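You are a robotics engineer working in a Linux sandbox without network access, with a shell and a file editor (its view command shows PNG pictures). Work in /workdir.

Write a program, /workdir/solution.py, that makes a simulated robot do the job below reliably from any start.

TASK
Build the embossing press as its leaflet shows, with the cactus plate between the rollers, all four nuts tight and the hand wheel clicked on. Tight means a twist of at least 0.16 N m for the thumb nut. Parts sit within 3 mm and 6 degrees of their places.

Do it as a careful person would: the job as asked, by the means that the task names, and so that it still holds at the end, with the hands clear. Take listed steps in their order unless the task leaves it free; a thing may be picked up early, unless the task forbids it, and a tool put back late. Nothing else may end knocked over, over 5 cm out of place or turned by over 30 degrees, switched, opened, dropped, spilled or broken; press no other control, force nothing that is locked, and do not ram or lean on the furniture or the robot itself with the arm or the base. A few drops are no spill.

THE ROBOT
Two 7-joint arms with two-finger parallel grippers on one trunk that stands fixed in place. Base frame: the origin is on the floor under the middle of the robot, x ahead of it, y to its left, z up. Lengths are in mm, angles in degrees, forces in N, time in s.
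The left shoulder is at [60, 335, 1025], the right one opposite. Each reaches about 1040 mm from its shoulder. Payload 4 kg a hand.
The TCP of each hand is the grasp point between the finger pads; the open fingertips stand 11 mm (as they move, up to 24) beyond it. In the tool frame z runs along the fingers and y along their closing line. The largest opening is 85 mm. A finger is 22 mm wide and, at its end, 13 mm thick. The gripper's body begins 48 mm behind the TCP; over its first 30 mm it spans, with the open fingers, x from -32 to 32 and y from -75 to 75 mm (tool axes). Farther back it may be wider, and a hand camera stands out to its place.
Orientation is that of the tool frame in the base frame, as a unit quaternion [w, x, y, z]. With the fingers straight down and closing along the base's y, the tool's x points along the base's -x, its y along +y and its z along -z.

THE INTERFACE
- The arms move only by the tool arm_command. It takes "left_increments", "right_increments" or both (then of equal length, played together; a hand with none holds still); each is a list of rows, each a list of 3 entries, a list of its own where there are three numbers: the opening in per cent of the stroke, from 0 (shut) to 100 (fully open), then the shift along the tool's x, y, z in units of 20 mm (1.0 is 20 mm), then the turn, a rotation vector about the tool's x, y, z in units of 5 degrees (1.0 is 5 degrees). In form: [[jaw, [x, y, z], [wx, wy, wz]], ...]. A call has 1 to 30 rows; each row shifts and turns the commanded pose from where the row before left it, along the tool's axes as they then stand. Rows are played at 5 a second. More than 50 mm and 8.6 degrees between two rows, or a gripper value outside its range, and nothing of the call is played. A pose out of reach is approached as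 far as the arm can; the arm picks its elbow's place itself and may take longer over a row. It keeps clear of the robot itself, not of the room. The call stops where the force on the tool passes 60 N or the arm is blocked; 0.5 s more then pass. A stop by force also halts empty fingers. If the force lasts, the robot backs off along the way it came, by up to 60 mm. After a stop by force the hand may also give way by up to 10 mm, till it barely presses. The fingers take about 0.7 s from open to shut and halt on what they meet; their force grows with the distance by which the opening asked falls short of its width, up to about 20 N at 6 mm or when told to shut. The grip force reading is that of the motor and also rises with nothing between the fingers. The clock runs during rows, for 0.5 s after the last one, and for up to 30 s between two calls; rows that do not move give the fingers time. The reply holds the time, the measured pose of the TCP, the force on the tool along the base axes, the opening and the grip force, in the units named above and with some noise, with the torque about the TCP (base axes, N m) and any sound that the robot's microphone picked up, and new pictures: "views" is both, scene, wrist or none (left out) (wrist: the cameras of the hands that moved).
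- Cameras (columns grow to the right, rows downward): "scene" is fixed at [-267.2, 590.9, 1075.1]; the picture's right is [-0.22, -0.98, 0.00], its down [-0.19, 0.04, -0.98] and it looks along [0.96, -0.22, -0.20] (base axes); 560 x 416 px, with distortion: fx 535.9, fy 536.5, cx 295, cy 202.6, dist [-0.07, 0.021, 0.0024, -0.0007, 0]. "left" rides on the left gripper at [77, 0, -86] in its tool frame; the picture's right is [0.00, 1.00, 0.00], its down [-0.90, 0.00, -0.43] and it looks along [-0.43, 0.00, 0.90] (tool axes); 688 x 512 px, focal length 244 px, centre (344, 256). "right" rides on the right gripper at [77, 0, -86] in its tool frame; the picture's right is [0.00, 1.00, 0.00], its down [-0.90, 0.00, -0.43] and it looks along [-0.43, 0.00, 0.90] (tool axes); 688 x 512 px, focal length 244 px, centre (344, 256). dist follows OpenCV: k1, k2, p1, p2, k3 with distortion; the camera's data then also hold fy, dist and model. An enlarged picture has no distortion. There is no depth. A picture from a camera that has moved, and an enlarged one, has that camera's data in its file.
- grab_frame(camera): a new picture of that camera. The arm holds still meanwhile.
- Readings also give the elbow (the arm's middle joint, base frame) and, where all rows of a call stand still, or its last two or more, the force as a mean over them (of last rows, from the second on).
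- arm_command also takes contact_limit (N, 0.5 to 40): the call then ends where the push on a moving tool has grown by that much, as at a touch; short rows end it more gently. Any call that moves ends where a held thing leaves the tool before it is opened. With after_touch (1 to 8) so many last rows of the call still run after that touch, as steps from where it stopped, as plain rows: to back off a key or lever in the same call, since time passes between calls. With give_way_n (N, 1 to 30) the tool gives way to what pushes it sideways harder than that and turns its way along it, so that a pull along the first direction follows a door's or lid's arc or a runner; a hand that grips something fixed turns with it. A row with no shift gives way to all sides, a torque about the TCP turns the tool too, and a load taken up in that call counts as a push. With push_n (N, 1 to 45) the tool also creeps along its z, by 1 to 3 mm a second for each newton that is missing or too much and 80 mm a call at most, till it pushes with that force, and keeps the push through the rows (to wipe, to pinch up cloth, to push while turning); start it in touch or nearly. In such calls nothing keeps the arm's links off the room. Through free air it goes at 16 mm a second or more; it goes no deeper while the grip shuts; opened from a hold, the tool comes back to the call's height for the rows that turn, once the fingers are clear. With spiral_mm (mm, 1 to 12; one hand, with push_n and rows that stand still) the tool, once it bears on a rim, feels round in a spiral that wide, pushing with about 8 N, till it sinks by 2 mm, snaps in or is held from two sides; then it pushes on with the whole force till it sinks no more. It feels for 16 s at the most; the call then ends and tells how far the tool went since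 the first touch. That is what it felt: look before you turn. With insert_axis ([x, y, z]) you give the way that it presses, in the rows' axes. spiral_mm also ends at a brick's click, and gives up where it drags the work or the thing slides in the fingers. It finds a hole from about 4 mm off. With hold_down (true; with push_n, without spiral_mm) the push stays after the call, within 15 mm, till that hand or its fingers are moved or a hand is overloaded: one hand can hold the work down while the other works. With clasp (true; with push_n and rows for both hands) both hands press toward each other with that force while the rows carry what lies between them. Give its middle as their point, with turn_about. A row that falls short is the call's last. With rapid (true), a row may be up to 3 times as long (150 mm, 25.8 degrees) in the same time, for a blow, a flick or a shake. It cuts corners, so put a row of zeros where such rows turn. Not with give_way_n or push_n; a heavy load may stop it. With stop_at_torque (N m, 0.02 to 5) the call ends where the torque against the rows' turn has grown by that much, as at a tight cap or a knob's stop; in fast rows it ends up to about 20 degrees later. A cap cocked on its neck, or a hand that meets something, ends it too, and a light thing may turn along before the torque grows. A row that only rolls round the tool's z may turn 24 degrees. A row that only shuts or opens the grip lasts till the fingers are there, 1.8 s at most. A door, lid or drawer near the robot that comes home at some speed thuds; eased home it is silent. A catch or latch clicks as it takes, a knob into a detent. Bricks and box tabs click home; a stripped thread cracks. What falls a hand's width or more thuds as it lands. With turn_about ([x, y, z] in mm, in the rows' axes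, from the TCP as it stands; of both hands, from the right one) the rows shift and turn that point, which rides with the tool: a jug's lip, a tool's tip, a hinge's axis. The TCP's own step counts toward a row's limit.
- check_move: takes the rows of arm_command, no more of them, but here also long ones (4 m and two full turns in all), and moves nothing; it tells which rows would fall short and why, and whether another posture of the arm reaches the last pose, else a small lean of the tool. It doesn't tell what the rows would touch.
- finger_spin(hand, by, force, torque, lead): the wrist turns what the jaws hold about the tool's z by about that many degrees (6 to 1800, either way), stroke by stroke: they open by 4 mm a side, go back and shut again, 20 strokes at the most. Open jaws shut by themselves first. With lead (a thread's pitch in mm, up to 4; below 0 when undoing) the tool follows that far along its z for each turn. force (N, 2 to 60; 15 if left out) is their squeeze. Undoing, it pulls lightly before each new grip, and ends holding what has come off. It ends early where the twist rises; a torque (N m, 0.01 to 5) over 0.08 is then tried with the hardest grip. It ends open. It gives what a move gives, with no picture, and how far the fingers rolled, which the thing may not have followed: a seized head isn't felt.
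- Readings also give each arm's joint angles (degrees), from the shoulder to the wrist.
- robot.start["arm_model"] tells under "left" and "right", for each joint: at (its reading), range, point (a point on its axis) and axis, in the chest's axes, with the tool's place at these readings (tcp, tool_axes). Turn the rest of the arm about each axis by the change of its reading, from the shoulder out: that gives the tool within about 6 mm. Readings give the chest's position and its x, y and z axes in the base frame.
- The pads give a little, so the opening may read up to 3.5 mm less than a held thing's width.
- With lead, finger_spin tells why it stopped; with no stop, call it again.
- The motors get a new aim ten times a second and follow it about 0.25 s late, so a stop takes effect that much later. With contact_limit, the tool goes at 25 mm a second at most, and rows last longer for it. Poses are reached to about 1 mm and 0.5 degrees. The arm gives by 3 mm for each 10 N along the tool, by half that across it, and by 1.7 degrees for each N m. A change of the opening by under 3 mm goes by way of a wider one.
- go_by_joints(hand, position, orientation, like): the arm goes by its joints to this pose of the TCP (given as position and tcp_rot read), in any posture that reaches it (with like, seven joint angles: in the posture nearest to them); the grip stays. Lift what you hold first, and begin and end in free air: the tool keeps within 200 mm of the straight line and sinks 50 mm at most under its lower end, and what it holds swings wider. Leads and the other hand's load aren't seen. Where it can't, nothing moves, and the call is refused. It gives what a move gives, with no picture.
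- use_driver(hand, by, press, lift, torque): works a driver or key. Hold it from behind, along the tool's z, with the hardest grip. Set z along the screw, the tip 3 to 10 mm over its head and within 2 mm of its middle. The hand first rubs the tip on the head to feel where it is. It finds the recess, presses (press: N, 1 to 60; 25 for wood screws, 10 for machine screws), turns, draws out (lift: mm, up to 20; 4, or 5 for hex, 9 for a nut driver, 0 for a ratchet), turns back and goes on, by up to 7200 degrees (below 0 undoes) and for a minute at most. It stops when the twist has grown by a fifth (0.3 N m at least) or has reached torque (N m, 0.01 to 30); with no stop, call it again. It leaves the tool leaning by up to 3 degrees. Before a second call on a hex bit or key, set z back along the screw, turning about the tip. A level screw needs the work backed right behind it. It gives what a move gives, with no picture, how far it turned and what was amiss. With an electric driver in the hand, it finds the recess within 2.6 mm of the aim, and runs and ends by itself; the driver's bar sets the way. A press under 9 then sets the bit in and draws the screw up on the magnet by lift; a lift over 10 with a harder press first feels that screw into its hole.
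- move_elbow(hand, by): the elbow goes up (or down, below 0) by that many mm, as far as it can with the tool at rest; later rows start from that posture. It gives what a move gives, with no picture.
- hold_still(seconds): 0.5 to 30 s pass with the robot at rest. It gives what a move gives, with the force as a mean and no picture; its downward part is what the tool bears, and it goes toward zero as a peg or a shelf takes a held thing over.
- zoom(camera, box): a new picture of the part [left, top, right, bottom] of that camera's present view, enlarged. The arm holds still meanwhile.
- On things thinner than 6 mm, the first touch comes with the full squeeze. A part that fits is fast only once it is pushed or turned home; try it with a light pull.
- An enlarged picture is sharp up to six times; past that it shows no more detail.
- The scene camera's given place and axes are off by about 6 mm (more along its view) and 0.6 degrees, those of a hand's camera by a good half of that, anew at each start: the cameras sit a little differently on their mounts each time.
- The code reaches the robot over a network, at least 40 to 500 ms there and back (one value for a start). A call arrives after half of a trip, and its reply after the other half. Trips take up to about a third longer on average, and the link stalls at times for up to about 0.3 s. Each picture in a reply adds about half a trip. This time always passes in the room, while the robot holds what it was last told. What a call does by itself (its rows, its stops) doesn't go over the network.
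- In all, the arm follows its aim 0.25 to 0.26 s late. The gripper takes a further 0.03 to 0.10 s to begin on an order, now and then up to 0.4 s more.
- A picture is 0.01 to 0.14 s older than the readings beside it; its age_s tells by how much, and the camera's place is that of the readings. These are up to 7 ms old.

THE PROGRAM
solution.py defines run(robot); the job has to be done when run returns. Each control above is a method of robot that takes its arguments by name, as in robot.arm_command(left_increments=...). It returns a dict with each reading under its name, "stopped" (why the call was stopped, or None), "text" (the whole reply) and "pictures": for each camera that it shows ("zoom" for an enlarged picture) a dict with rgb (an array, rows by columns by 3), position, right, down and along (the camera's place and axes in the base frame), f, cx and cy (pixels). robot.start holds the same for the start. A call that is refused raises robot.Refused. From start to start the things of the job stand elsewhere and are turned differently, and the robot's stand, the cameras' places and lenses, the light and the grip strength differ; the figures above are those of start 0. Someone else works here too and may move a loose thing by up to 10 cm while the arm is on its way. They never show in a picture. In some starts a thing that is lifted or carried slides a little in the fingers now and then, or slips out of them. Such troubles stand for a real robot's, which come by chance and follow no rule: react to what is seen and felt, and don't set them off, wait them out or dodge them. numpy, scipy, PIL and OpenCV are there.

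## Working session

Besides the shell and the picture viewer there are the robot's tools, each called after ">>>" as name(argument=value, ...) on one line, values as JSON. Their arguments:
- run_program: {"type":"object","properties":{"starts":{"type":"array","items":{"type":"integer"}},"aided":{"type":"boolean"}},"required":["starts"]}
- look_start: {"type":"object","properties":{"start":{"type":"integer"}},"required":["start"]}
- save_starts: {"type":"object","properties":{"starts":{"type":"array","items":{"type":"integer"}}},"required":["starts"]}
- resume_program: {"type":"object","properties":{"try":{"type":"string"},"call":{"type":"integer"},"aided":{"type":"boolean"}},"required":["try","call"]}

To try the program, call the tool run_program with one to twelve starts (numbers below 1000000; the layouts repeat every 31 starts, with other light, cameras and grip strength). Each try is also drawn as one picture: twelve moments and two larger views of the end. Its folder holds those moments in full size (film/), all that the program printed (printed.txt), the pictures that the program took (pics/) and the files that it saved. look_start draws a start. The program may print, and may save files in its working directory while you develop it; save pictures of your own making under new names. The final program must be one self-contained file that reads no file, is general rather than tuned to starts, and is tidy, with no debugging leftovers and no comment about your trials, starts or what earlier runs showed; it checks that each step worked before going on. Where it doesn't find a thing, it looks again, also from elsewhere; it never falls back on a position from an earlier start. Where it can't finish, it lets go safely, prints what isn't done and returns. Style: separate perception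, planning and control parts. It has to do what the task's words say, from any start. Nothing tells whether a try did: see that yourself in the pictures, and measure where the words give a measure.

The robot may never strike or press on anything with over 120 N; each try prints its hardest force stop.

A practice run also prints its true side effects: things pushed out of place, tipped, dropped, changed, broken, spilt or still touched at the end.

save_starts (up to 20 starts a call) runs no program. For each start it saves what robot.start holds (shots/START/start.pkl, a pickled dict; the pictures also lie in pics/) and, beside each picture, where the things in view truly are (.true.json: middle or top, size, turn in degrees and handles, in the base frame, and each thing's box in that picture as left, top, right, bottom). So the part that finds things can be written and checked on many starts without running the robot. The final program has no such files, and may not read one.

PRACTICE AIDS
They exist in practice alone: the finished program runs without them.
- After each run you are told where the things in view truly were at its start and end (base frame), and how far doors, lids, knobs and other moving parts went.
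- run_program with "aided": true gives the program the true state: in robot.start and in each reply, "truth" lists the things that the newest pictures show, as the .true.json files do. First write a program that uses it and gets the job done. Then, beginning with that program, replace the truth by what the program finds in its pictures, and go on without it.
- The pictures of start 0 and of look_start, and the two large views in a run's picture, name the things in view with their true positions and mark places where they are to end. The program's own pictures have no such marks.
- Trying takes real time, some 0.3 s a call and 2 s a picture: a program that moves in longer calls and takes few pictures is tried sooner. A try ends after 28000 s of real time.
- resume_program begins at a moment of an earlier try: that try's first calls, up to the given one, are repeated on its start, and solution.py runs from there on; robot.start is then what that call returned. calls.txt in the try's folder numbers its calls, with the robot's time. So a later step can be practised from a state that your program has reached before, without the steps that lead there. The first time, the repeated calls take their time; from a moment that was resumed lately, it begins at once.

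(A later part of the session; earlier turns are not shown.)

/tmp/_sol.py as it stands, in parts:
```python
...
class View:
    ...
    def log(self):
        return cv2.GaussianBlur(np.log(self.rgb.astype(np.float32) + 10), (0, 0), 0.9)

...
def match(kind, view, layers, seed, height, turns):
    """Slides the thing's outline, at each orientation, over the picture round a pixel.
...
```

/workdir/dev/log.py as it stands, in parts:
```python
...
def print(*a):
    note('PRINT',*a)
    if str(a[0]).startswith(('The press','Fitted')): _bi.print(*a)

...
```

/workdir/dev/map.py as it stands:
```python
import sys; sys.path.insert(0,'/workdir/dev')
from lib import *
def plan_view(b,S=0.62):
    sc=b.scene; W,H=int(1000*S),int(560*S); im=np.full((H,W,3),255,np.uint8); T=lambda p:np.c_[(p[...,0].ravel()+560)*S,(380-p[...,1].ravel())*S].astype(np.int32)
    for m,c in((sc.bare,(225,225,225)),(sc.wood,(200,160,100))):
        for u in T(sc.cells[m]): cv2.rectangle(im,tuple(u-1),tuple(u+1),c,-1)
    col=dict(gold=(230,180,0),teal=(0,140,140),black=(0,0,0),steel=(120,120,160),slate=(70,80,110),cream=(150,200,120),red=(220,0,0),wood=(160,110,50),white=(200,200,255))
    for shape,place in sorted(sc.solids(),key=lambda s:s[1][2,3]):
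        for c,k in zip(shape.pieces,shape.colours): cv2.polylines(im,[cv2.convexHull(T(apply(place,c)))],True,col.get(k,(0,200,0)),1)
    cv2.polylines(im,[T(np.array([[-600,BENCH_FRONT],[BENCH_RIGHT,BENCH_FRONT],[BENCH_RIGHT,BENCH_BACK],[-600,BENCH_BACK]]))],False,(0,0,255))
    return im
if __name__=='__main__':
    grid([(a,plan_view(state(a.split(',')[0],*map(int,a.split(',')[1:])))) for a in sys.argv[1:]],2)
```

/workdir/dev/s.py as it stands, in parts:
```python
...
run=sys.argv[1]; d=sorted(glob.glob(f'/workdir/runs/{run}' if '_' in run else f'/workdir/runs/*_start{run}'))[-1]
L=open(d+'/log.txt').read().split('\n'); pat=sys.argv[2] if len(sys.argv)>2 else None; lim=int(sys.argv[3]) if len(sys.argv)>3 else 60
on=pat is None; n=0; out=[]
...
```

>>> run_program(starts=[160,168,169,170,173,174,175,177,178,179,180,181])

```text
start 160: the program ran to its end; ended at 1902 s after 586 calls; force stops 0; side effects: none; picture: runs/029_start160/film.png
truly, at the start (base frame, mm): brass bearing block middle [289.0, -633.0, 756.0], turned 51.0 degrees; brass bearing block middle [346.0, -788.0, 756.0], turned 116.0 degrees; brass bearing block middle [221.0, -571.0, 756.0], turned 6.0 degrees; brass bearing block middle [398.0, -582.0, 756.0], turned -173.0 degrees; steel roller middle [552.0, -287.0, 761.0], turned -138.0 degrees; black roller middle [608.0, -250.0, 761.0], turned -138.0 degrees; cactus embossing plate middle [525.0, -534.0, 759.0], turned -136.0 degrees; feed table middle [410.0, -362.0, 743.0], turned -129.0 degrees; yellow cap bar middle [190.0, -656.0, 745.0], turned -73.0 degrees; feed table middle [407.0, -764.0, 743.0], turned 136.0 degrees; yellow cap bar middle [555.0, -428.0, 745.0], turned -136.0 degrees; thumb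 nut middle [665.0, -360.0, 747.0], turned -47.0 degrees; thumb nut middle [700.0, -311.0, 747.0], turned -25.0 degrees; thumb nut middle [813.0, -390.0, 747.0], turned -41.0 degrees; thumb nut middle [758.0, -326.0, 747.0], turned 106.0 degrees; red hand wheel middle [323.0, -709.0, 771.0], turned -143.0 degrees
truly, at the end (base frame, mm): brass bearing block middle [421.0, -421.0, 766.0], turned -135.0 degrees; brass bearing block middle [421.0, -420.0, 799.0], turned -135.0 degrees; brass bearing block middle [477.0, -478.0, 766.0], turned 45.0 degrees; brass bearing block middle [477.0, -478.0, 799.0], turned -135.0 degrees; steel roller middle [443.0, -443.0, 777.0], turned -135.0 degrees; black roller middle [450.0, -449.0, 809.0], turned -135.0 degrees; cactus embossing plate middle [450.0, -449.0, 793.0], turned -135.0 degrees; feed table middle [408.0, -490.0, 787.0], turned 45.0 degrees; yellow cap bar middle [478.0, -477.0, 820.0], turned -135.0 degrees; feed table middle [490.0, -408.0, 787.0], turned 45.0 degrees; yellow cap bar middle [422.0, -421.0, 820.0], turned -135.0 degrees; thumb nut middle [498.0, -457.0, 832.0], turned -110.0 degrees; thumb nut middle [457.0, -498.0, 832.0], turned -67.0 degrees; thumb nut middle [400.0, -441.0, 832.0], turned -81.0 degrees; thumb nut middle [441.0, -400.0, 832.0], turned 55.0 degrees; red hand wheel middle [402.0, -402.0, 777.0], turned 45.0 degrees
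The press is built.

start 168: the program ran to its end; ended at 1696 s after 509 calls; force stops 0; side effects: none; picture: runs/029_start168/film.png
truly, at the start (base frame, mm): brass bearing block middle [362.0, -602.0, 756.0], turned -152.0 degrees; brass bearing block middle [269.0, -749.0, 756.0], turned -167.0 degrees; brass bearing block middle [328.0, -472.0, 756.0], turned -59.0 degrees; brass bearing block middle [271.0, -558.0, 756.0], turned 147.0 degrees; steel roller middle [584.0, -268.0, 761.0], turned -133.0 degrees; black roller middle [636.0, -226.0, 761.0], turned -133.0 degrees; cactus embossing plate middle [531.0, -519.0, 759.0], turned -133.0 degrees; feed table middle [667.0, -350.0, 758.0], turned 63.0 degrees; yellow cap bar middle [228.0, -528.0, 745.0], turned -145.0 degrees; feed table middle [247.0, -652.0, 743.0], turned -152.0 degrees; yellow cap bar middle [857.0, -424.0, 745.0], turned 70.0 degrees; thumb nut middle [761.0, -309.0, 747.0], turned -72.0 degrees; thumb nut middle [801.0, -361.0, 747.0], turned -51.0 degrees; thumb nut middle [572.0, -394.0, 747.0], turned -48.0 degrees; red hand wheel middle [345.0, -728.0, 771.0], turned -128.0 degrees; pink blossom middle [689.0, -114.0, 769.0], turned -45.0 degrees
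truly, at the end (base frame, mm): brass bearing block middle [478.0, -478.0, 799.0], turned -135.0 degrees; brass bearing block middle [421.0, -421.0, 799.0], turned -135.0 degrees; brass bearing block middle [477.0, -478.0, 766.0], turned -135.0 degrees; brass bearing block middle [421.0, -421.0, 766.0], turned -135.0 degrees; steel roller middle [443.0, -443.0, 777.0], turned -135.0 degrees; black roller middle [450.0, -449.0, 809.0], turned -135.0 degrees; cactus embossing plate middle [449.0, -448.0, 793.0], turned -135.0 degrees; feed table middle [491.0, -408.0, 787.0], turned 45.0 degrees; yellow cap bar middle [478.0, -477.0, 820.0], turned -135.0 degrees; feed table middle [408.0, -489.0, 787.0], turned -135.0 degrees; yellow cap bar middle [421.0, -420.0, 820.0], turned -135.0 degrees; thumb nut middle [400.0, -441.0, 832.0], turned -155.0 degrees; thumb nut middle [457.0, -498.0, 832.0], turned -107.0 degrees; thumb nut middle [441.0, -400.0, 832.0], turned -62.0 degrees; thumb nut middle [498.0, -457.0, 832.0], turned -91.0 degrees; red hand wheel middle [402.0, -402.0, 777.0], turned -135.0 degrees
The press is built.

start 169: the program ran to its end; ended at 2413 s after 684 calls; force stops 0; side effects: none; picture: runs/029_start169/film.png
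truly, at the start (base frame, mm): brass bearing block middle [675.0, 203.0, 756.0], turned 61.0 degrees; brass bearing block middle [543.0, 290.0, 756.0], turned 64.0 degrees; brass bearing block middle [487.0, 348.0, 756.0], turned 171.0 degrees; brass bearing block middle [835.0, 143.0, 756.0], turned 57.0 degrees; steel roller middle [408.0, 476.0, 761.0], turned -64.0 degrees; black roller middle [388.0, 539.0, 761.0], turned -64.0 degrees; cactus embossing plate middle [652.0, 466.0, 759.0], turned -44.0 degrees; feed table middle [551.0, 798.0, 753.0], turned -131.0 degrees; yellow cap bar middle [733.0, 229.0, 745.0], turned 133.0 degrees; feed table middle [685.0, 309.0, 750.0], turned 55.0 degrees; yellow cap bar middle [547.0, 816.0, 745.0], turned -91.0 degrees; thumb nut middle [439.0, 642.0, 747.0], turned 32.0 degrees; thumb nut middle [499.0, 627.0, 747.0], turned 70.0 degrees; thumb nut middle [440.0, 751.0, 747.0], turned 41.0 degrees; thumb nut middle [560.0, 714.0, 747.0], turned 64.0 degrees; red hand wheel middle [895.0, 285.0, 771.0], turned -39.0 degrees
truly, at the end (base frame, mm): brass bearing block middle [619.0, 406.0, 799.0], turned -45.0 degrees; brass bearing block middle [562.0, 350.0, 766.0], turned 135.0 degrees; brass bearing block middle [619.0, 407.0, 766.0], turned 135.0 degrees; brass bearing block middle [563.0, 350.0, 799.0], turned -45.0 degrees; steel roller middle [585.0, 372.0, 777.0], turned -45.0 degrees; black roller middle [591.0, 379.0, 809.0], turned -45.0 degrees; cactus embossing plate middle [591.0, 378.0, 793.0], turned -45.0 degrees; feed table middle [631.0, 337.0, 787.0], turned -45.0 degrees; yellow cap bar middle [619.0, 406.0, 820.0], turned 135.0 degrees; feed table middle [550.0, 419.0, 787.0], turned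 -45.0 degrees; yellow cap bar middle [562.0, 351.0, 820.0], turned -46.0 degrees; thumb nut middle [598.0, 427.0, 832.0], turned 16.0 degrees; thumb nut middle [639.0, 386.0, 832.0], turned 63.0 degrees; thumb nut middle [542.0, 370.0, 832.0], turned -25.0 degrees; thumb nut middle [583.0, 329.0, 832.0], turned -63.0 degrees; red hand wheel middle [544.0, 331.0, 777.0], turned -45.0 degrees
The press is built.

start 170: the program ran to its end; ended at 1696 s after 495 calls; force stops 0; side effects: none; picture: runs/029_start170/film.png
truly, at the start (base frame, mm): brass bearing block middle [544.0, 445.0, 756.0], turned -50.0 degrees; brass bearing block middle [733.0, 219.0, 756.0], turned -58.0 degrees; brass bearing block middle [664.0, 218.0, 756.0], turned 155.0 degrees; brass bearing block middle [683.0, 95.0, 756.0], turned -72.0 degrees; steel roller middle [344.0, 475.0, 761.0], turned -39.0 degrees; black roller middle [299.0, 524.0, 761.0], turned -39.0 degrees; cactus embossing plate middle [601.0, 459.0, 759.0], turned -45.0 degrees; feed table middle [442.0, 718.0, 757.0], turned -162.0 degrees; yellow cap bar middle [470.0, 303.0, 745.0], turned -70.0 degrees; feed table middle [476.0, 286.0, 753.0], turned -55.0 degrees; yellow cap bar middle [407.0, 575.0, 745.0], turned 146.0 degrees; thumb nut middle [515.0, 755.0, 747.0], turned 27.0 degrees; thumb nut middle [421.0, 648.0, 747.0], turned 49.0 degrees; thumb nut middle [403.0, 748.0, 747.0], turned 36.0 degrees; red hand wheel middle [820.0, 252.0, 771.0], turned -35.0 degrees; pegged tall cactus half middle [292.0, 670.0, 806.0], turned 45.0 degrees
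truly, at the end (base frame, mm): brass bearing block middle [491.0, 350.0, 766.0], turned 135.0 degrees; brass bearing block middle [491.0, 350.0, 799.0], turned -45.0 degrees; brass bearing block middle [548.0, 407.0, 766.0], turned 135.0 degrees; brass bearing block middle [548.0, 407.0, 799.0], turned 135.0 degrees; steel roller middle [514.0, 372.0, 777.0], turned -45.0 degrees; black roller middle [520.0, 379.0, 809.0], turned -45.0 degrees; cactus embossing plate middle [521.0, 378.0, 793.0], turned -45.0 degrees; feed table middle [478.0, 419.0, 787.0], turned -45.0 degrees; yellow cap bar middle [493.0, 350.0, 820.0], turned -45.0 degrees; feed table middle [560.0, 337.0, 787.0], turned -45.0 degrees; yellow cap bar middle [549.0, 406.0, 820.0], turned 135.0 degrees; thumb nut middle [512.0, 329.0, 832.0], turned -139.0 degrees; thumb nut middle [528.0, 427.0, 832.0], turned -7.0 degrees; thumb nut middle [569.0, 386.0, 832.0], turned -39.0 degrees; thumb nut middle [471.0, 370.0, 832.0], turned -68.0 degrees; red hand wheel middle [473.0, 331.0, 777.0], turned -45.0 degrees
truly, parts that move: door turns from 0 (shut) to 100 (open) degrees: 0 at the start, 0 to 0 on the way, 0 at the end
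The press is built.

start 173: the program ran to its end; ended at 1681 s after 477 calls; force stops 0; side effects: none; picture: runs/029_start173/film.png
truly, at the start (base frame, mm): brass bearing block middle [741.0, 130.0, 756.0], turned -102.0 degrees; brass bearing block middle [597.0, 251.0, 756.0], turned 29.0 degrees; brass bearing block middle [555.0, 294.0, 756.0], turned -80.0 degrees; brass bearing block middle [698.0, 243.0, 756.0], turned 33.0 degrees; steel roller middle [457.0, 514.0, 761.0], turned -39.0 degrees; black roller middle [412.0, 563.0, 761.0], turned -39.0 degrees; cactus embossing plate middle [672.0, 459.0, 759.0], turned -45.0 degrees; feed table middle [478.0, 371.0, 749.0], turned -76.0 degrees; yellow cap bar middle [726.0, 190.0, 745.0], turned -142.0 degrees; feed table middle [781.0, 350.0, 759.0], turned -45.0 degrees; yellow cap bar middle [351.0, 589.0, 745.0], turned 45.0 degrees; thumb nut middle [495.0, 612.0, 747.0], turned 54.0 degrees; thumb nut middle [451.0, 692.0, 747.0], turned 119.0 degrees; thumb nut middle [612.0, 770.0, 747.0], turned -124.0 degrees; thumb nut middle [525.0, 722.0, 747.0], turned -63.0 degrees; red hand wheel middle [855.0, 203.0, 771.0], turned -80.0 degrees
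truly, at the end (base frame, mm): brass bearing block middle [562.0, 350.0, 799.0], turned -45.0 degrees; brass bearing block middle [563.0, 350.0, 766.0], turned -45.0 degrees; brass bearing block middle [619.0, 406.0, 766.0], turned -45.0 degrees; brass bearing block middle [619.0, 407.0, 799.0], turned -45.0 degrees; steel roller middle [585.0, 372.0, 777.0], turned -45.0 degrees; black roller middle [589.0, 378.0, 809.0], turned -45.0 degrees; cactus embossing plate middle [590.0, 377.0, 793.0], turned -45.0 degrees; feed table middle [631.0, 337.0, 787.0], turned 135.0 degrees; yellow cap bar middle [562.0, 350.0, 820.0], turned 134.0 degrees; feed table middle [549.0, 419.0, 787.0], turned -45.0 degrees; yellow cap bar middle [618.0, 406.0, 820.0], turned -45.0 degrees; thumb nut middle [598.0, 427.0, 832.0], turned 5.0 degrees; thumb nut middle [639.0, 386.0, 832.0], turned 63.0 degrees; thumb nut middle [583.0, 329.0, 832.0], turned 18.0 degrees; thumb nut middle [542.0, 370.0, 832.0], turned -139.0 degrees; red hand wheel middle [544.0, 331.0, 777.0], turned -45.0 degrees
The press is built.

start 174: the program ran to its end; ended at 1775 s after 531 calls; force stops 0; side effects: none; picture: runs/029_start174/film.png
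truly, at the start (base frame, mm): brass bearing block middle [656.0, 232.0, 756.0], turned 57.0 degrees; brass bearing block middle [401.0, 379.0, 756.0], turned 178.0 degrees; brass bearing block middle [579.0, 211.0, 756.0], turned -104.0 degrees; brass bearing block middle [713.0, 182.0, 756.0], turned 26.0 degrees; steel roller middle [325.0, 498.0, 761.0], turned -57.0 degrees; black roller middle [297.0, 558.0, 761.0], turned -57.0 degrees; cactus embossing plate middle [563.0, 486.0, 759.0], turned -44.0 degrees; feed table middle [411.0, 596.0, 758.0], turned -44.0 degrees; yellow cap bar middle [846.0, 349.0, 745.0], turned -87.0 degrees; feed table middle [482.0, 289.0, 743.0], turned 141.0 degrees; yellow cap bar middle [345.0, 628.0, 745.0], turned 132.0 degrees; thumb nut middle [342.0, 766.0, 747.0], turned 48.0 degrees; thumb nut middle [380.0, 688.0, 747.0], turned 63.0 degrees; thumb nut middle [477.0, 794.0, 747.0], turned 66.0 degrees; thumb nut middle [454.0, 731.0, 747.0], turned 6.0 degrees; red hand wheel middle [763.0, 293.0, 771.0], turned -24.0 degrees
truly, at the end (base frame, mm): brass bearing block middle [513.0, 442.0, 799.0], turned -45.0 degrees; brass bearing block middle [456.0, 385.0, 766.0], turned -45.0 degrees; brass bearing block middle [513.0, 442.0, 766.0], turned 135.0 degrees; brass bearing block middle [456.0, 386.0, 799.0], turned 134.0 degrees; steel roller middle [478.0, 407.0, 777.0], turned -46.0 degrees; black roller middle [485.0, 414.0, 809.0], turned -46.0 degrees; cactus embossing plate middle [484.0, 414.0, 793.0], turned -45.0 degrees; feed table middle [525.0, 373.0, 787.0], turned -45.0 degrees; yellow cap bar middle [457.0, 385.0, 820.0], turned -45.0 degrees; feed table middle [444.0, 454.0, 787.0], turned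 -45.0 degrees; yellow cap bar middle [512.0, 442.0, 820.0], turned 135.0 degrees; thumb nut middle [533.0, 421.0, 832.0], turned -37.0 degrees; thumb nut middle [492.0, 462.0, 832.0], turned 10.0 degrees; thumb nut middle [477.0, 365.0, 832.0], turned -95.0 degrees; thumb nut middle [436.0, 406.0, 832.0], turned -126.0 degrees; red hand wheel middle [437.0, 367.0, 777.0], turned -46.0 degrees
The press is built.

start 175: the program ran to its end; ended at 2234 s after 623 calls; force stops 0; side effects: none; picture: runs/029_start175/film.png
truly, at the start (base frame, mm): brass bearing block middle [527.0, -171.0, 756.0], turned -114.0 degrees; brass bearing block middle [703.0, -419.0, 756.0], turned -8.0 degrees; brass bearing block middle [765.0, -449.0, 756.0], turned 97.0 degrees; brass bearing block middle [535.0, -53.0, 756.0], turned 135.0 degrees; steel roller middle [649.0, 107.0, 761.0], turned -73.0 degrees; black roller middle [638.0, 173.0, 761.0], turned -73.0 degrees; cactus embossing plate middle [753.0, -92.0, 759.0], turned -89.0 degrees; feed table middle [821.0, 167.0, 757.0], turned -21.0 degrees; yellow cap bar middle [578.0, -292.0, 745.0], turned 63.0 degrees; feed table middle [663.0, -325.0, 743.0], turned 179.0 degrees; yellow cap bar middle [932.0, 218.0, 745.0], turned 112.0 degrees; thumb nut middle [768.0, 229.0, 747.0], turned -5.0 degrees; thumb nut middle [759.0, 160.0, 747.0], turned -13.0 degrees; thumb nut middle [827.0, 219.0, 747.0], turned 15.0 degrees; red hand wheel middle [615.0, -406.0, 771.0], turned -91.0 degrees; wheel block middle [611.0, -404.0, 747.0], turned -91.0 degrees
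truly, at the end (base frame, mm): brass bearing block middle [675.0, -100.0, 766.0], turned -90.0 degrees; brass bearing block middle [675.0, -100.0, 799.0], turned -90.0 degrees; brass bearing block middle [595.0, -100.0, 799.0], turned 90.0 degrees; brass bearing block middle [595.0, -100.0, 766.0], turned -90.0 degrees; steel roller middle [625.0, -100.0, 777.0], turned -90.0 degrees; black roller middle [635.0, -100.0, 809.0], turned -90.0 degrees; cactus embossing plate middle [635.0, -101.0, 793.0], turned -90.0 degrees; feed table middle [635.0, -42.0, 787.0], turned 90.0 degrees; yellow cap bar middle [675.0, -99.0, 820.0], turned 90.0 degrees; feed table middle [635.0, -158.0, 787.0], turned -90.0 degrees; yellow cap bar middle [595.0, -99.0, 820.0], turned -90.0 degrees; thumb nut middle [595.0, -129.0, 832.0], turned -89.0 degrees; thumb nut middle [675.0, -71.0, 832.0], turned 8.0 degrees; thumb nut middle [675.0, -129.0, 832.0], turned -49.0 degrees; red hand wheel middle [615.0, -406.0, 771.0], turned -91.0 degrees; wheel block middle [611.0, -404.0, 747.0], turned -91.0 degrees
cess_time()>1500: raise TimeoutError('dev cpu limit')
                                ^^^^^^^^^^^^^^^^^^^^^^^^^^^^^^^^^^^
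TimeoutError: dev cpu limit

start 177: the program ran to its end; ended at 2087 s after 629 calls; force stops 0; side effects: none; picture: runs/029_start177/film.png
truly, at the start (base frame, mm): brass bearing block middle [688.0, 244.0, 756.0], turned -95.0 degrees; brass bearing block middle [530.0, 241.0, 756.0], turned 54.0 degrees; brass bearing block middle [598.0, 179.0, 756.0], turned -3.0 degrees; brass bearing block middle [670.0, 180.0, 756.0], turned 14.0 degrees; steel roller middle [387.0, 493.0, 761.0], turned -35.0 degrees; black roller middle [338.0, 539.0, 761.0], turned -35.0 degrees; cactus embossing plate middle [610.0, 425.0, 759.0], turned 129.0 degrees; feed table middle [453.0, 422.0, 748.0], turned 45.0 degrees; yellow cap bar middle [719.0, 101.0, 745.0], turned -130.0 degrees; feed table middle [805.0, 162.0, 743.0], turned -56.0 degrees; yellow cap bar middle [423.0, 581.0, 745.0], turned -45.0 degrees; thumb nut middle [378.0, 674.0, 747.0], turned 42.0 degrees; thumb nut middle [455.0, 626.0, 747.0], turned -12.0 degrees; thumb nut middle [498.0, 722.0, 747.0], turned 31.0 degrees; thumb nut middle [539.0, 690.0, 747.0], turned 60.0 degrees; red hand wheel middle [844.0, 251.0, 771.0], turned -55.0 degrees
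truly, at the end (base frame, mm): brass bearing block middle [527.0, 315.0, 799.0], turned -46.0 degrees; brass bearing block middle [584.0, 371.0, 766.0], turned -45.0 degrees; brass bearing block middle [527.0, 315.0, 766.0], turned -45.0 degrees; brass bearing block middle [584.0, 371.0, 799.0], turned -45.0 degrees; steel roller middle [549.0, 337.0, 777.0], turned -45.0 degrees; black roller middle [556.0, 343.0, 809.0], turned -46.0 degrees; cactus embossing plate middle [554.0, 343.0, 793.0], turned -45.0 degrees; feed table middle [596.0, 302.0, 787.0], turned -45.0 degrees; yellow cap bar middle [527.0, 314.0, 820.0], turned 135.0 degrees; feed table middle [514.0, 384.0, 787.0], turned -45.0 degrees; yellow cap bar middle [584.0, 371.0, 820.0], turned -45.0 degrees; thumb nut middle [547.0, 294.0, 832.0], turned -33.0 degrees; thumb nut middle [563.0, 392.0, 832.0], turned -70.0 degrees; thumb nut middle [604.0, 351.0, 832.0], turned -113.0 degrees; thumb nut middle [506.0, 335.0, 832.0], turned -84.0 degrees; red hand wheel middle [508.0, 296.0, 777.0], turned -45.0 degrees
solution.py:2764: UserWarning: Gimbal lock detected. Setting third angle to zero since it is not possible to uniquely determine all angles.
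  self.handler.relay(thing, transfer)
The press is built.

start 178: the program ran to its end; ended at 1938 s after 544 calls; force stops 0; side effects: none; picture: runs/029_start178/film.png
truly, at the start (base frame, mm): brass bearing block middle [531.0, 308.0, 756.0], turned -156.0 degrees; brass bearing block middle [814.0, 217.0, 756.0], turned 149.0 degrees; brass bearing block middle [877.0, 210.0, 756.0], turned 39.0 degrees; brass bearing block middle [725.0, 128.0, 756.0], turned 175.0 degrees; steel roller middle [428.0, 483.0, 761.0], turned -50.0 degrees; black roller middle [393.0, 540.0, 761.0], turned -50.0 degrees; cactus embossing plate middle [599.0, 480.0, 759.0], turned -46.0 degrees; feed table middle [486.0, 376.0, 750.0], turned -171.0 degrees; yellow cap bar middle [673.0, 226.0, 745.0], turned -45.0 degrees; feed table middle [701.0, 256.0, 749.0], turned -127.0 degrees; yellow cap bar middle [555.0, 802.0, 745.0], turned 50.0 degrees; thumb nut middle [576.0, 752.0, 747.0], turned 40.0 degrees; thumb nut middle [587.0, 635.0, 747.0], turned -87.0 degrees; thumb nut middle [618.0, 779.0, 747.0], turned 28.0 degrees; thumb nut middle [665.0, 713.0, 747.0], turned 36.0 degrees; red hand wheel middle [792.0, 313.0, 771.0], turned -35.0 degrees
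truly, at the end (base frame, mm): brass bearing block middle [619.0, 406.0, 766.0], turned 135.0 degrees; brass bearing block middle [619.0, 406.0, 799.0], turned 135.0 degrees; brass bearing block middle [563.0, 350.0, 799.0], turned -45.0 degrees; brass bearing block middle [562.0, 349.0, 766.0], turned 135.0 degrees; steel roller middle [585.0, 372.0, 777.0], turned -45.0 degrees; black roller middle [591.0, 379.0, 809.0], turned -45.0 degrees; cactus embossing plate middle [590.0, 378.0, 793.0], turned -45.0 degrees; feed table middle [631.0, 337.0, 787.0], turned 135.0 degrees; yellow cap bar middle [620.0, 406.0, 820.0], turned -45.0 degrees; feed table middle [550.0, 419.0, 787.0], turned 135.0 degrees; yellow cap bar middle [562.0, 351.0, 820.0], turned -45.0 degrees; thumb nut middle [639.0, 386.0, 832.0], turned 34.0 degrees; thumb nut middle [598.0, 427.0, 832.0], turned -50.0 degrees; thumb nut middle [583.0, 329.0, 832.0], turned 75.0 degrees; thumb nut middle [542.0, 370.0, 832.0], turned -178.0 degrees; red hand wheel middle [544.0, 331.0, 777.0], turned -45.0 degrees
The press is built.

start 179: the program ran to its end; ended at 2002 s after 571 calls; force stops 0; side effects: none; picture: runs/029_start179/film.png
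truly, at the start (base frame, mm): brass bearing block middle [614.0, 296.0, 756.0], turned -40.0 degrees; brass bearing block middle [813.0, 395.0, 756.0], turned 57.0 degrees; brass bearing block middle [395.0, 377.0, 756.0], turned 74.0 degrees; brass bearing block middle [569.0, 253.0, 756.0], turned -83.0 degrees; steel roller middle [299.0, 556.0, 761.0], turned -48.0 degrees; black roller middle [262.0, 611.0, 761.0], turned -48.0 degrees; cactus embossing plate middle [563.0, 475.0, 759.0], turned -45.0 degrees; feed table middle [399.0, 836.0, 751.0], turned -144.0 degrees; yellow cap bar middle [699.0, 143.0, 745.0], turned -136.0 degrees; feed table middle [735.0, 201.0, 749.0], turned 101.0 degrees; yellow cap bar middle [446.0, 855.0, 745.0], turned 22.0 degrees; thumb nut middle [354.0, 716.0, 747.0], turned 63.0 degrees; thumb nut middle [346.0, 645.0, 747.0], turned 56.0 degrees; thumb nut middle [486.0, 810.0, 747.0], turned 30.0 degrees; thumb nut middle [456.0, 738.0, 747.0], turned 50.0 degrees; red hand wheel middle [779.0, 336.0, 771.0], turned -48.0 degrees
truly, at the end (base frame, mm): brass bearing block middle [513.0, 442.0, 799.0], turned -45.0 degrees; brass bearing block middle [456.0, 385.0, 799.0], turned 135.0 degrees; brass bearing block middle [513.0, 442.0, 766.0], turned -45.0 degrees; brass bearing block middle [456.0, 385.0, 766.0], turned -45.0 degrees; steel roller middle [478.0, 408.0, 777.0], turned -46.0 degrees; black roller middle [484.0, 413.0, 809.0], turned -45.0 degrees; cactus embossing plate middle [484.0, 413.0, 793.0], turned -45.0 degrees; feed table middle [444.0, 455.0, 787.0], turned 135.0 degrees; yellow cap bar middle [457.0, 386.0, 820.0], turned 135.0 degrees; feed table middle [526.0, 373.0, 787.0], turned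 -45.0 degrees; yellow cap bar middle [512.0, 441.0, 820.0], turned 135.0 degrees; thumb nut middle [533.0, 421.0, 832.0], turned 16.0 degrees; thumb nut middle [492.0, 462.0, 832.0], turned 19.0 degrees; thumb nut middle [477.0, 365.0, 832.0], turned -158.0 degrees; thumb nut middle [436.0, 406.0, 832.0], turned -72.0 degrees; red hand wheel middle [437.0, 367.0, 777.0], turned -46.0 degrees
The press is built.

start 180: the program ran to its end; ended at 1725 s after 496 calls; force stops 0; side effects: none; picture: runs/029_start180/film.png
truly, at the start (base frame, mm): brass bearing block middle [394.0, 374.0, 756.0], turned 156.0 degrees; brass bearing block middle [664.0, 211.0, 756.0], turned -135.0 degrees; brass bearing block middle [764.0, 219.0, 756.0], turned 139.0 degrees; brass bearing block middle [612.0, 368.0, 756.0], turned 165.0 degrees; steel roller middle [291.0, 529.0, 761.0], turned -68.0 degrees; black roller middle [275.0, 594.0, 761.0], turned -68.0 degrees; cactus embossing plate middle [540.0, 513.0, 759.0], turned -46.0 degrees; feed table middle [350.0, 759.0, 757.0], turned -34.0 degrees; yellow cap bar middle [642.0, 159.0, 745.0], turned -44.0 degrees; feed table middle [483.0, 305.0, 749.0], turned -31.0 degrees; yellow cap bar middle [479.0, 838.0, 745.0], turned -165.0 degrees; thumb nut middle [353.0, 655.0, 747.0], turned 36.0 degrees; thumb nut middle [399.0, 807.0, 747.0], turned 68.0 degrees; thumb nut middle [433.0, 774.0, 747.0], turned 35.0 degrees; red hand wheel middle [811.0, 369.0, 771.0], turned -66.0 degrees; pegged tall cactus half middle [257.0, 705.0, 806.0], turned 45.0 degrees
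truly, at the end (base frame, mm): brass bearing block middle [456.0, 385.0, 766.0], turned -45.0 degrees; brass bearing block middle [513.0, 442.0, 799.0], turned 135.0 degrees; brass bearing block middle [456.0, 385.0, 799.0], turned -45.0 degrees; brass bearing block middle [513.0, 442.0, 766.0], turned 135.0 degrees; steel roller middle [479.0, 407.0, 777.0], turned -45.0 degrees; black roller middle [484.0, 413.0, 809.0], turned -45.0 degrees; cactus embossing plate middle [485.0, 413.0, 793.0], turned -45.0 degrees; feed table middle [444.0, 454.0, 787.0], turned 135.0 degrees; yellow cap bar middle [512.0, 442.0, 820.0], turned -45.0 degrees; feed table middle [525.0, 372.0, 787.0], turned -45.0 degrees; yellow cap bar middle [457.0, 386.0, 820.0], turned -45.0 degrees; thumb nut middle [477.0, 365.0, 832.0], turned -21.0 degrees; thumb nut middle [492.0, 462.0, 832.0], turned -24.0 degrees; thumb nut middle [436.0, 406.0, 832.0], turned 7.0 degrees; thumb nut middle [533.0, 421.0, 832.0], turned -83.0 degrees; red hand wheel middle [437.0, 367.0, 777.0], turned -45.0 degrees
truly, parts that move: door turns from 0 (shut) to 100 (open) degrees: 0 at the start, 0 to 0 on the way, 0 at the end
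The press is built.

start 181: the program ran to its end; ended at 2002 s after 644 calls; force stops 0; side effects: none; picture: runs/029_start181/film.png
truly, at the start (base frame, mm): brass bearing block middle [629.0, -380.0, 756.0], turned -137.0 degrees; brass bearing block middle [536.0, -40.0, 756.0], turned 161.0 degrees; brass bearing block middle [558.0, -413.0, 756.0], turned 84.0 degrees; brass bearing block middle [680.0, -407.0, 756.0], turned 32.0 degrees; steel roller middle [605.0, 74.0, 761.0], turned -104.0 degrees; black roller middle [631.0, 136.0, 761.0], turned -104.0 degrees; cactus embossing plate middle [750.0, -150.0, 759.0], turned -90.0 degrees; feed table middle [757.0, 136.0, 752.0], turned 172.0 degrees; yellow cap bar middle [698.0, -240.0, 745.0], turned -97.0 degrees; feed table middle [771.0, -484.0, 743.0], turned -13.0 degrees; yellow cap bar middle [918.0, 127.0, 745.0], turned -148.0 degrees; thumb nut middle [753.0, 206.0, 747.0], turned -31.0 degrees; thumb nut middle [724.0, 120.0, 747.0], turned -16.0 degrees; thumb nut middle [810.0, 165.0, 747.0], turned 147.0 degrees; thumb nut middle [846.0, 84.0, 747.0], turned 29.0 degrees; red hand wheel middle [749.0, -396.0, 771.0], turned -84.0 degrees
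truly, at the end (base frame, mm): brass bearing block middle [595.0, -150.0, 766.0], turned -90.0 degrees; brass bearing block middle [675.0, -150.0, 799.0], turned -90.0 degrees; brass bearing block middle [675.0, -150.0, 766.0], turned -90.0 degrees; brass bearing block middle [595.0, -150.0, 799.0], turned 90.0 degrees; steel roller middle [626.0, -150.0, 777.0], turned -90.0 degrees; black roller middle [635.0, -150.0, 809.0], turned -90.0 degrees; cactus embossing plate middle [635.0, -150.0, 793.0], turned -90.0 degrees; feed table middle [635.0, -208.0, 787.0], turned 90.0 degrees; yellow cap bar middle [675.0, -150.0, 820.0], turned 90.0 degrees; feed table middle [635.0, -92.0, 787.0], turned 90.0 degrees; yellow cap bar middle [595.0, -150.0, 820.0], turned -90.0 degrees; thumb nut middle [675.0, -179.0, 832.0], turned 52.0 degrees; thumb nut middle [675.0, -121.0, 832.0], turned -122.0 degrees; thumb nut middle [595.0, -121.0, 832.0], turned 42.0 degrees; thumb nut middle [595.0, -179.0, 832.0], turned -82.0 degrees; red hand wheel middle [569.0, -150.0, 777.0], turned -90.0 degrees
The press is built.
```

```bash
cd /workdir; grep -H "PRINT\|^real" runs/029_*/log.txt | sed 's/runs\/029_start//; s/\/log.txt//' | uniq -c | cut -c1-150; python3 dev/s.py 029_start175 'thumb nut 4' 90 | cut -c1-200
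```

```text
      1 160:PRINT back cap bar: the right arm was stopped on its way
      1 160:PRINT hand wheel: the right arm was stopped on its way
      1 160:PRINT The press is built.
      1 160:real 1997.8373682498932 cpu 267.20151009
      1 168:PRINT front cap bar: the fingers didn't close on the cap bar
      1 168:PRINT The press is built.
      1 168:real 1825.1195747852325 cpu 216.236505907
      1 169:PRINT lower front block: the left arm was stopped on its way
      1 169:PRINT lower front block: the bearing block didn't come up
      1 169:PRINT steel roller: the left arm was stopped on its way
      1 169:PRINT right feed table: the fingers didn't close on the feed table
      1 169:PRINT The press is built.
      1 169:real 2431.860050201416 cpu 415.33109477
      1 170:PRINT left feed table: the left arm was stopped on its way
      1 170:PRINT The press is built.
      1 170:real 1861.9279322624207 cpu 215.251177196
      1 173:PRINT The press is built.
      1 173:real 1796.882993221283 cpu 208.032870818
      1 174:PRINT The press is built.
      1 174:real 1896.1157131195068 cpu 228.186554534
      2 175:PRINT thumb nut 2: the thumb nut can't be taken hold of
      1 175:PRINT thumb nut 3: the thumb nut can't be taken hold of
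      1 175:PRINT thumb nut 4: the thumb nut can't be taken hold of
      1 175:real 3475.4394795894623 cpu 1502.04447594
      1 177:PRINT right feed table: the feed table doesn't sit in the hand as it should
      1 177:PRINT right feed table: the left arm was stopped on its way
      1 177:PRINT thumb nut 2: the thumb nut didn't come up
      1 177:PRINT thumb nut 2: the left arm was stopped on its way
      1 177:PRINT The press is built.
      1 177:real 2100.5314481258392 cpu 289.744253091
      1 178:PRINT thumb nut 3: the left arm finds no clear way
      1 178:PRINT thumb nut 3: the left arm was stopped on its way
      1 178:PRINT The press is built.
      1 178:real 2090.442006587982 cpu 285.639295352
      1 179:PRINT right feed table: the feed table is no longer where it was
      1 179:PRINT The press is built.
      1 179:real 2047.846969127655 cpu 240.804177047
      1 180:PRINT The press is built.
      1 180:real 1816.0143029689789 cpu 192.921547154
      1 181:PRINT The press is built.
      1 181:real 2150.332571029663 cpu 306.356154983
551 STEP thumb nut 4 551
559 inspected [-327.7 134.1 9.7 -106.4 -1.1 4.1] 0.81
565 inspected [-328.4 134.4 7 -179.8 0 0] 0.83
565 PRINT thumb nut 4: the thumb nut can't be taken hold of
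565 STEP thumb nut 4 565
569 inspected [-366.4 194.4 7 5.6 0 -0.1] 0.85
569 STAGING thumb nut left [0 12.7 21 -90 -22.5 180] [-365.2 181.8 28 95.6 -22.4 -180] [158 0 28 45 -22.5 180] 40 48.01
573 hover [-365.8 194.1 7 5.6 0 -0.1] 0.80 97 (0.65, 0.03)
579 in hand [-0.5 -0.1 -0.8 0 0.2 0.4] 0.86 62
585 in hand [-0.1 0.1 -0.2 0 0 0.1] 0.91 63
589 STEP thumb nut 4 589
596 inspected [166.4 12.3 7 133.8 0.1 -0] 0.87
596 TRANSFER right [0 0 22.7 90 0 180] [166.4 12.3 29.7 103.8 0.1 179.9] [29 -40 114.7 105 0 -180] [ 0.  0. 30.] 40 40 1.45
598 hover [166.1 11.2 6.7 133.8 0.1 -0.1] 0.87 113 (1.23, 0.04)
604 in hand [-0.4 -0.7 0.1 0 0.2 -0] 0.89 69
608 in hand [0 -0.2 -0.3 0 0.1 0] 0.87 69
610 inserted 5.67 [-0.5 0.2 -5.7 0.2 0.3 -0.2] [-1.2  -0.41  0.4 ]
611 in hand [0 -0.3 0.2 0 0 0.1] 0.88 67
611 to go 0.40
612 finger_spin fingers rolled: 900 | strokes: 6
613 finger_spin fingers rolled: 900 | strokes: 6
614 finger_spin fingers rolled: 373 | strokes: 5 | stopped: the twist at the wrist rose to the torque asked for
615 finger_spin fingers rolled: 60 | strokes: 3
615 spun 2233 1980.0
619 SEAT thumb nut 4 [-0.2 -0.6 -0.2 0 -0.6 0.8] 1.15 112
```

```bash
cd /workdir; grep -n "^STEP\|PRINT\|STAGING\|DRAG\|^inspected" runs/029_start175/log.txt | sed -n '/thumb nut 1/,$p' | cut -c1-170; tail -32 runs/029_start175/log.txt | cut -c1-170; python3 - <<'EOF'
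import re
last=0;step=''
for l in open('/workdir/runs/029_start175/log.txt'):
    if l.startswith('STEP'): step=l.strip()
    m=re.match(r'#(\d+) .* c(\d+) ',l)
    if m:
        c=int(m[2])
        if c-last>20: print(step,m[1],c-last)
        last=c
EOF
grep -h -B1 "was stopped on its way" runs/029_*/log.txt | cut -c1-420
```

```text
728:STEP thumb nut 1 362
736:inspected [-259.9 123.4 7.0 -178.5 0.0 0.1] 0.815831140337262
737:STAGING thumb nut right [0.0 3.9 20.5 -90.0 -30.0 180.0] [-257.9 120.2 27.5 121.4 -29.9 -180.0] [155.3 52.1 27.5 150.0 -30.0 180.0] 40 34.10380396471646
758:STEP thumb nut 1 381
766:inspected [152.6 54.9 7.0 -120.4 -0.2 0.0] 0.8050813960727942
802:STEP thumb nut 2 407
814:inspected [-328.4 134.4 7.0 -179.8 0.0 0.0] 0.830439004866816
821:inspected [-327.7 134.1 9.7 -106.4 -1.1 4.1] 0.808365514604114
829:inspected [-327.7 134.1 9.7 -106.4 -1.1 4.1] 0.808365514604114
830:PRINT thumb nut 2: the thumb nut can't be taken hold of
831:STEP thumb nut 2 422
838:inspected [-327.7 134.1 9.7 -106.4 -1.1 4.1] 0.808365514604114
847:inspected [-328.4 134.4 7.0 -179.8 0.0 0.0] 0.830439004866816
848:PRINT thumb nut 2: the thumb nut can't be taken hold of
849:STEP thumb nut 2 432
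857:inspected [-318.4 194.3 7.0 -179.8 0.0 0.1] 0.82624980284799
858:STAGING thumb nut left [0.0 8.7 21.0 -90.0 -22.5 180.0] [-320.6 186.0 28.0 75.2 -22.4 179.9] [157.9 -0.1 28.0 45.0 -22.5 180.0] 40 45.36198912489471
880:STEP thumb nut 2 452
892:inspected [163.9 9.4 7.0 134.4 -0.0 0.1] 0.7485940228770747
933:STEP thumb nut 3 484
943:inspected [-328.4 134.4 7.0 -179.8 0.0 0.0] 0.830439004866816
961:inspected [-327.7 134.1 9.7 -106.4 -1.1 4.1] 0.808365514604114
968:inspected [-327.7 134.1 9.7 -106.4 -1.1 4.1] 0.808365514604114
969:PRINT thumb nut 3: the thumb nut can't be taken hold of
970:STEP thumb nut 3 498
978:inspected [-269.9 190.7 7.0 179.3 0.0 0.1] 0.8463863749144092
979:STAGING thumb nut left [0.0 4.7 21.0 -90.0 -22.5 180.0] [-271.2 186.2 28.0 74.3 -22.4 179.9] [153.9 -26.3 28.0 30.0 -22.5 180.0] 40 44.04013637773552
1001:STEP thumb nut 3 518
1013:inspected [159.1 -20.6 7.0 121.2 -0.0 0.2] 0.727682086404619
1055:STEP thumb nut 4 551
1067:inspected [-327.7 134.1 9.7 -106.4 -1.1 4.1] 0.808365514604114
1081:inspected [-328.4 134.4 7.0 -179.8 0.0 0.0] 0.830439004866816
1082:PRINT thumb nut 4: the thumb nut can't be taken hold of
1083:STEP thumb nut 4 565
1091:inspected [-366.4 194.4 7.0 5.6 0.0 -0.1] 0.8495399490786393
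1092:STAGING thumb nut left [0.0 12.7 21.0 -90.0 -22.5 180.0] [-365.2 181.8 28.0 95.6 -22.4 -180.0] [158.0 0.0 28.0 45.0 -22.5 180.0] 40 48.006498835733176
1118:STEP thumb nut 4 589
1130:inspected [166.4 12.3 7.0 133.8 0.1 -0.0] 0.8700372178814171
1167:STEP hand wheel 619
1175:inspected [306.3 -21.5 31.2 -0.4 -0.0 0.1] 0.8431881165960137
  File "solution.py", line 2761, in attempt
    if not self.fitter.install(step, thing, transfer):
           ~~~~~~~~~~~~~~~~~~~^^^^^^^^^^^^^^^^^^^^^^^
  File "solution.py", line 2637, in install
    handler.take(thing, transfer)
    ~~~~~~~~~~~~^^^^^^^^^^^^^^^^^
  File "solution.py", line 2452, in take
    hold = self.reach(thing, transfer, 2.0 * (kind is PLATE))
  File "solution.py", line 2431, in reach
    self.carry(arm, stance.tool @ shift(z=-APPROACH))
    ~~~~~~~~~~^^^^^^^^^^^^^^^^^^^^^^^^^^^^^^^^^^^^^^^
  File "solution.py", line 2421, in carry
    if not arm.travel(goal, self.lookout.obstacles()):
           ~~~~~~~~~~^^^^^^^^^^^^^^^^^^^^^^^^^^^^^^^^
  File "solution.py", line 2190, in travel
    return bool(stops) and all(self.go_by_joints(stop.tool, stop.joints) for stop in stops)
                           ~~~^^^^^^^^^^^^^^^^^^^^^^^^^^^^^^^^^^^^^^^^^^^^^^^^^^^^^^^^^^^^^
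  File "solution.py", line 2190, in <genexpr>
    return bool(stops) and all(self.go_by_joints(stop.tool, stop.joints) for stop in stops)
                               ~~~~~~~~~~~~~~~~~^^^^^^^^^^^^^^^^^^^^^^^^
  File "solution.py", line 2180, in go_by_joints
    if (narrow or not halvings) and self.swing(goal, joints):
                                    ~~~~~~~~~~^^^^^^^^^^^^^^
  File "solution.py", line 2165, in swing
    reply = self.robot.go_by_joints(hand=self.side, position=target[:3, 3].tolist(), orientation=[w, x, y, z],
                                    like=(JOINT_SIGNS[self.side] * joints).tolist())
  File "solution.py", line 2846, in f
    if _tm.process_time()>1500: raise TimeoutError('dev cpu limit')
                                ^^^^^^^^^^^^^^^^^^^^^^^^^^^^^^^^^^^
TimeoutError: dev cpu limit

real 3475.4394795894623 cpu 1502.04447594
STEP lower back block 21 22 32
STEP thumb nut 2 407 419 167
STEP thumb nut 2 422 423 307
STEP thumb nut 2 422 427 150
STEP thumb nut 3 484 495 158
STEP thumb nut 3 498 499 288
STEP thumb nut 4 551 560 129
#324 go_by_joints {'hand': 'right'} t=696.2 r2.7 c164 [414.5, -586.3, 807.2] F[-0.3, 0.6, -0.5] T[-0.08, 0.01, -0.01] gap 0.1 j7 57.0 j6 37.5 stopped (right hand): the held thing left the tool; the commanded pose is now the measured one
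PRINT back cap bar: the right arm was stopped on its way
--
#532 go_by_joints {'hand': 'right'} t=1775.4 r2.4 c232 [286.6, -525.7, 834.2] F[-0.1, -0.1, -0.3] T[0.03, 0.02, 0.01] gap 0.2 j7 -75.0 j6 48.1 stopped (right hand): the held thing left the tool; the commanded pose is now the measured one
PRINT hand wheel: the right arm was stopped on its way
--
#70 go_by_joints {'hand': 'left'} t=204.5 r5.3 c59 [531.4, 316.3, 851.5] F[-0.1, -0.1, -0.3] T[-0.03, -0.01, 0.03] gap 0.1 j7 43.1 j6 47.7 stopped (left hand): the held thing left the tool; the commanded pose is now the measured one
PRINT lower front block: the left arm was stopped on its way
--
#211 go_by_joints {'hand': 'left'} t=612.8 r2.1 c184 [575.7, 520.0, 817.5] F[-0.4, 0.2, 0.3] T[0.0, -0.02, 0.01] gap 0.0 j7 -24.6 j6 50.5 stopped (left hand): the held thing left the tool; the commanded pose is now the measured one
PRINT steel roller: the left arm was stopped on its way
--
#201 go_by_joints {'hand': 'left'} t=432.9 r1.0 c116 [442.4, 716.0, 800.0] F[0.3, -0.2, 0.8] T[0.04, -0.01, 0.02] gap 0.1 j7 27.0 j6 49.2 stopped (left hand): the held thing left the tool; the commanded pose is now the measured one
PRINT left feed table: the left arm was stopped on its way
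--
#161 go_by_joints {'hand': 'left'} t=345.5 r1.5 c89 [451.6, 427.9, 798.3] F[-0.2, -0.7, 0.5] T[-0.02, -0.03, 0.0] gap 0.2 j7 -1.4 j6 36.7 stopped (left hand): the held thing left the tool; the commanded pose is now the measured one
PRINT right feed table: the left arm was stopped on its way
--
#463 go_by_joints {'hand': 'left'} t=1200.1 r2.7 c220 [485.1, 472.7, 816.9] F[-0.2, 0.2, -0.2] T[-0.01, -0.02, 0.0] gap 0.0 j7 79.5 j6 66.8 stopped (left hand): the held thing left the tool; the commanded pose is now the measured one
PRINT thumb nut 2: the left arm was stopped on its way
--
#384 go_by_joints {'hand': 'left'} t=1180.3 r1.8 c210 [616.0, 774.1, 795.8] F[-0.5, -0.3, -0.5] T[-0.02, -0.01, 0.03] gap 0.0 j7 139.5 j6 66.5 stopped (left hand): the held thing left the tool; the commanded pose is now the measured one
PRINT thumb nut 3: the left arm was stopped on its way
```

```bash
cd /workdir; n=$(grep "STEP thumb nut 2" runs/029_start175/log.txt | head -1 | awk '{print $NF}'); python3 dev/map.py 029_start175,$n
```

```text
(no output)
```

View /workdir/view/a.png

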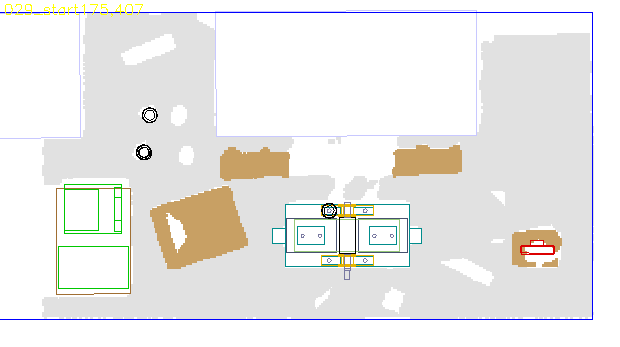

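```bash
cd /workdir; grep -n "thumb nut \[\|^STEP\|^survey" runs/029_start175/log.txt | awk -F: '$1<822' | grep -v "^.*STEP.*\(block\|roller\|plate\)" | cut -c1-150 | tail -42
```

```text
89:   new thumb nut [-259.8 121.6 7.0 180.0 0.0 -0.0] 0.66
90:   seed thumb nut [319.   0.] 0 0.68 0.35
91:   seed thumb nut [319.   0.] 0 0.57 0.35
92:   seed thumb nut [319.   0.] 0 0.63 0.44
93:   new thumb nut [-329.2 129.6 11.8 -176.2 12.3 -172.3] 0.66
94:   seed thumb nut [447.   0.] 0 0.44 None
106:   review thumb nut [-260.0 122.2 7.0 -179.5 -0.1 -0.1] 0.66 0.69 [0.84]
107:   review thumb nut [-322.1 130.7 26.6 -175.5 15.8 -165.5] 0.66 0.59 [0.86]
108:   seed thumb nut [296. 302.] 0 1.35 0.69
109:   seed thumb nut [296. 302.] 0 1.04 0.69
110:   seed thumb nut [296. 302.] 0 1.2 0.69
111:   new thumb nut [-319.8 189.6 7.0 180.0 0.1 -0.0] 0.69
112:   seed thumb nut [390. 393.] 0 1.29 0.69
113:   seed thumb nut [390. 393.] 0 0.85 0.69
114:   seed thumb nut [390. 393.] 0 1.16 0.69
115:   new thumb nut [-260.0 122.2 7.0 -179.5 -0.1 -0.1] 0.69
116:   seed thumb nut [289. 393.] 0 1.4 0.65
117:   seed thumb nut [289. 393.] 0 1.02 0.65
118:   seed thumb nut [289. 393.] 0 1.27 0.65
119:   new thumb nut [-329.7 130.3 7.0 180.0 0.0 -0.0] 0.65
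120:   new thumb nut [-322.1 130.7 26.6 -175.5 15.8 -165.5] 0.59
121:survey 
136:  thumb nut [-319.8 189.6 7.0 180.0 0.1 -0.0] 0.69 
137:  thumb nut [-260.0 122.2 7.0 -179.5 -0.1 -0.1] 0.69 
138:  thumb nut [-329.7 130.3 7.0 180.0 0.0 -0.0] 0.65 
139:  thumb nut [-322.1 130.7 26.6 -175.5 15.8 -165.5] 0.59 
386:STEP right feed table 160
426:STEP left feed table 182
449:   review thumb nut [-318.4 194.0 7.0 179.9 0.0 0.1] 0.69 0.81 [0.71 0.74]
450:   review thumb nut [-258.4 125.6 7.0 -179.5 -0.1 0.0] 0.69 0.83 [0.75 0.79]
451:   review thumb nut [-328.4 134.4 7.0 -179.8 0.0 0.0] 0.65 0.83 [0.93 0.93]
452:   review thumb nut [-327.7 134.1 9.7 -106.4 -1.1 4.1] 0.59 0.81 [0.5  0.56]
477:STEP left feed table 212
605:STEP back cap bar 286
646:STEP front cap bar 310
684:STEP front cap bar 336
728:STEP thumb nut 1 362
735:   review thumb nut [-259.9 123.4 7.0 -178.5 0.0 0.1] 0.83 0.82 [0.89 0.81]
758:STEP thumb nut 1 381
765:   review thumb nut [152.6 54.9 7.0 -120.4 -0.2 0.0] 0.72 0.81 [0.87 0.9 ]
802:STEP thumb nut 2 407
813:   review thumb nut [-317.7 193.8 7.0 179.4 -0.1 0.1] 0.81 0.85 [0.83 0.9 ]
```

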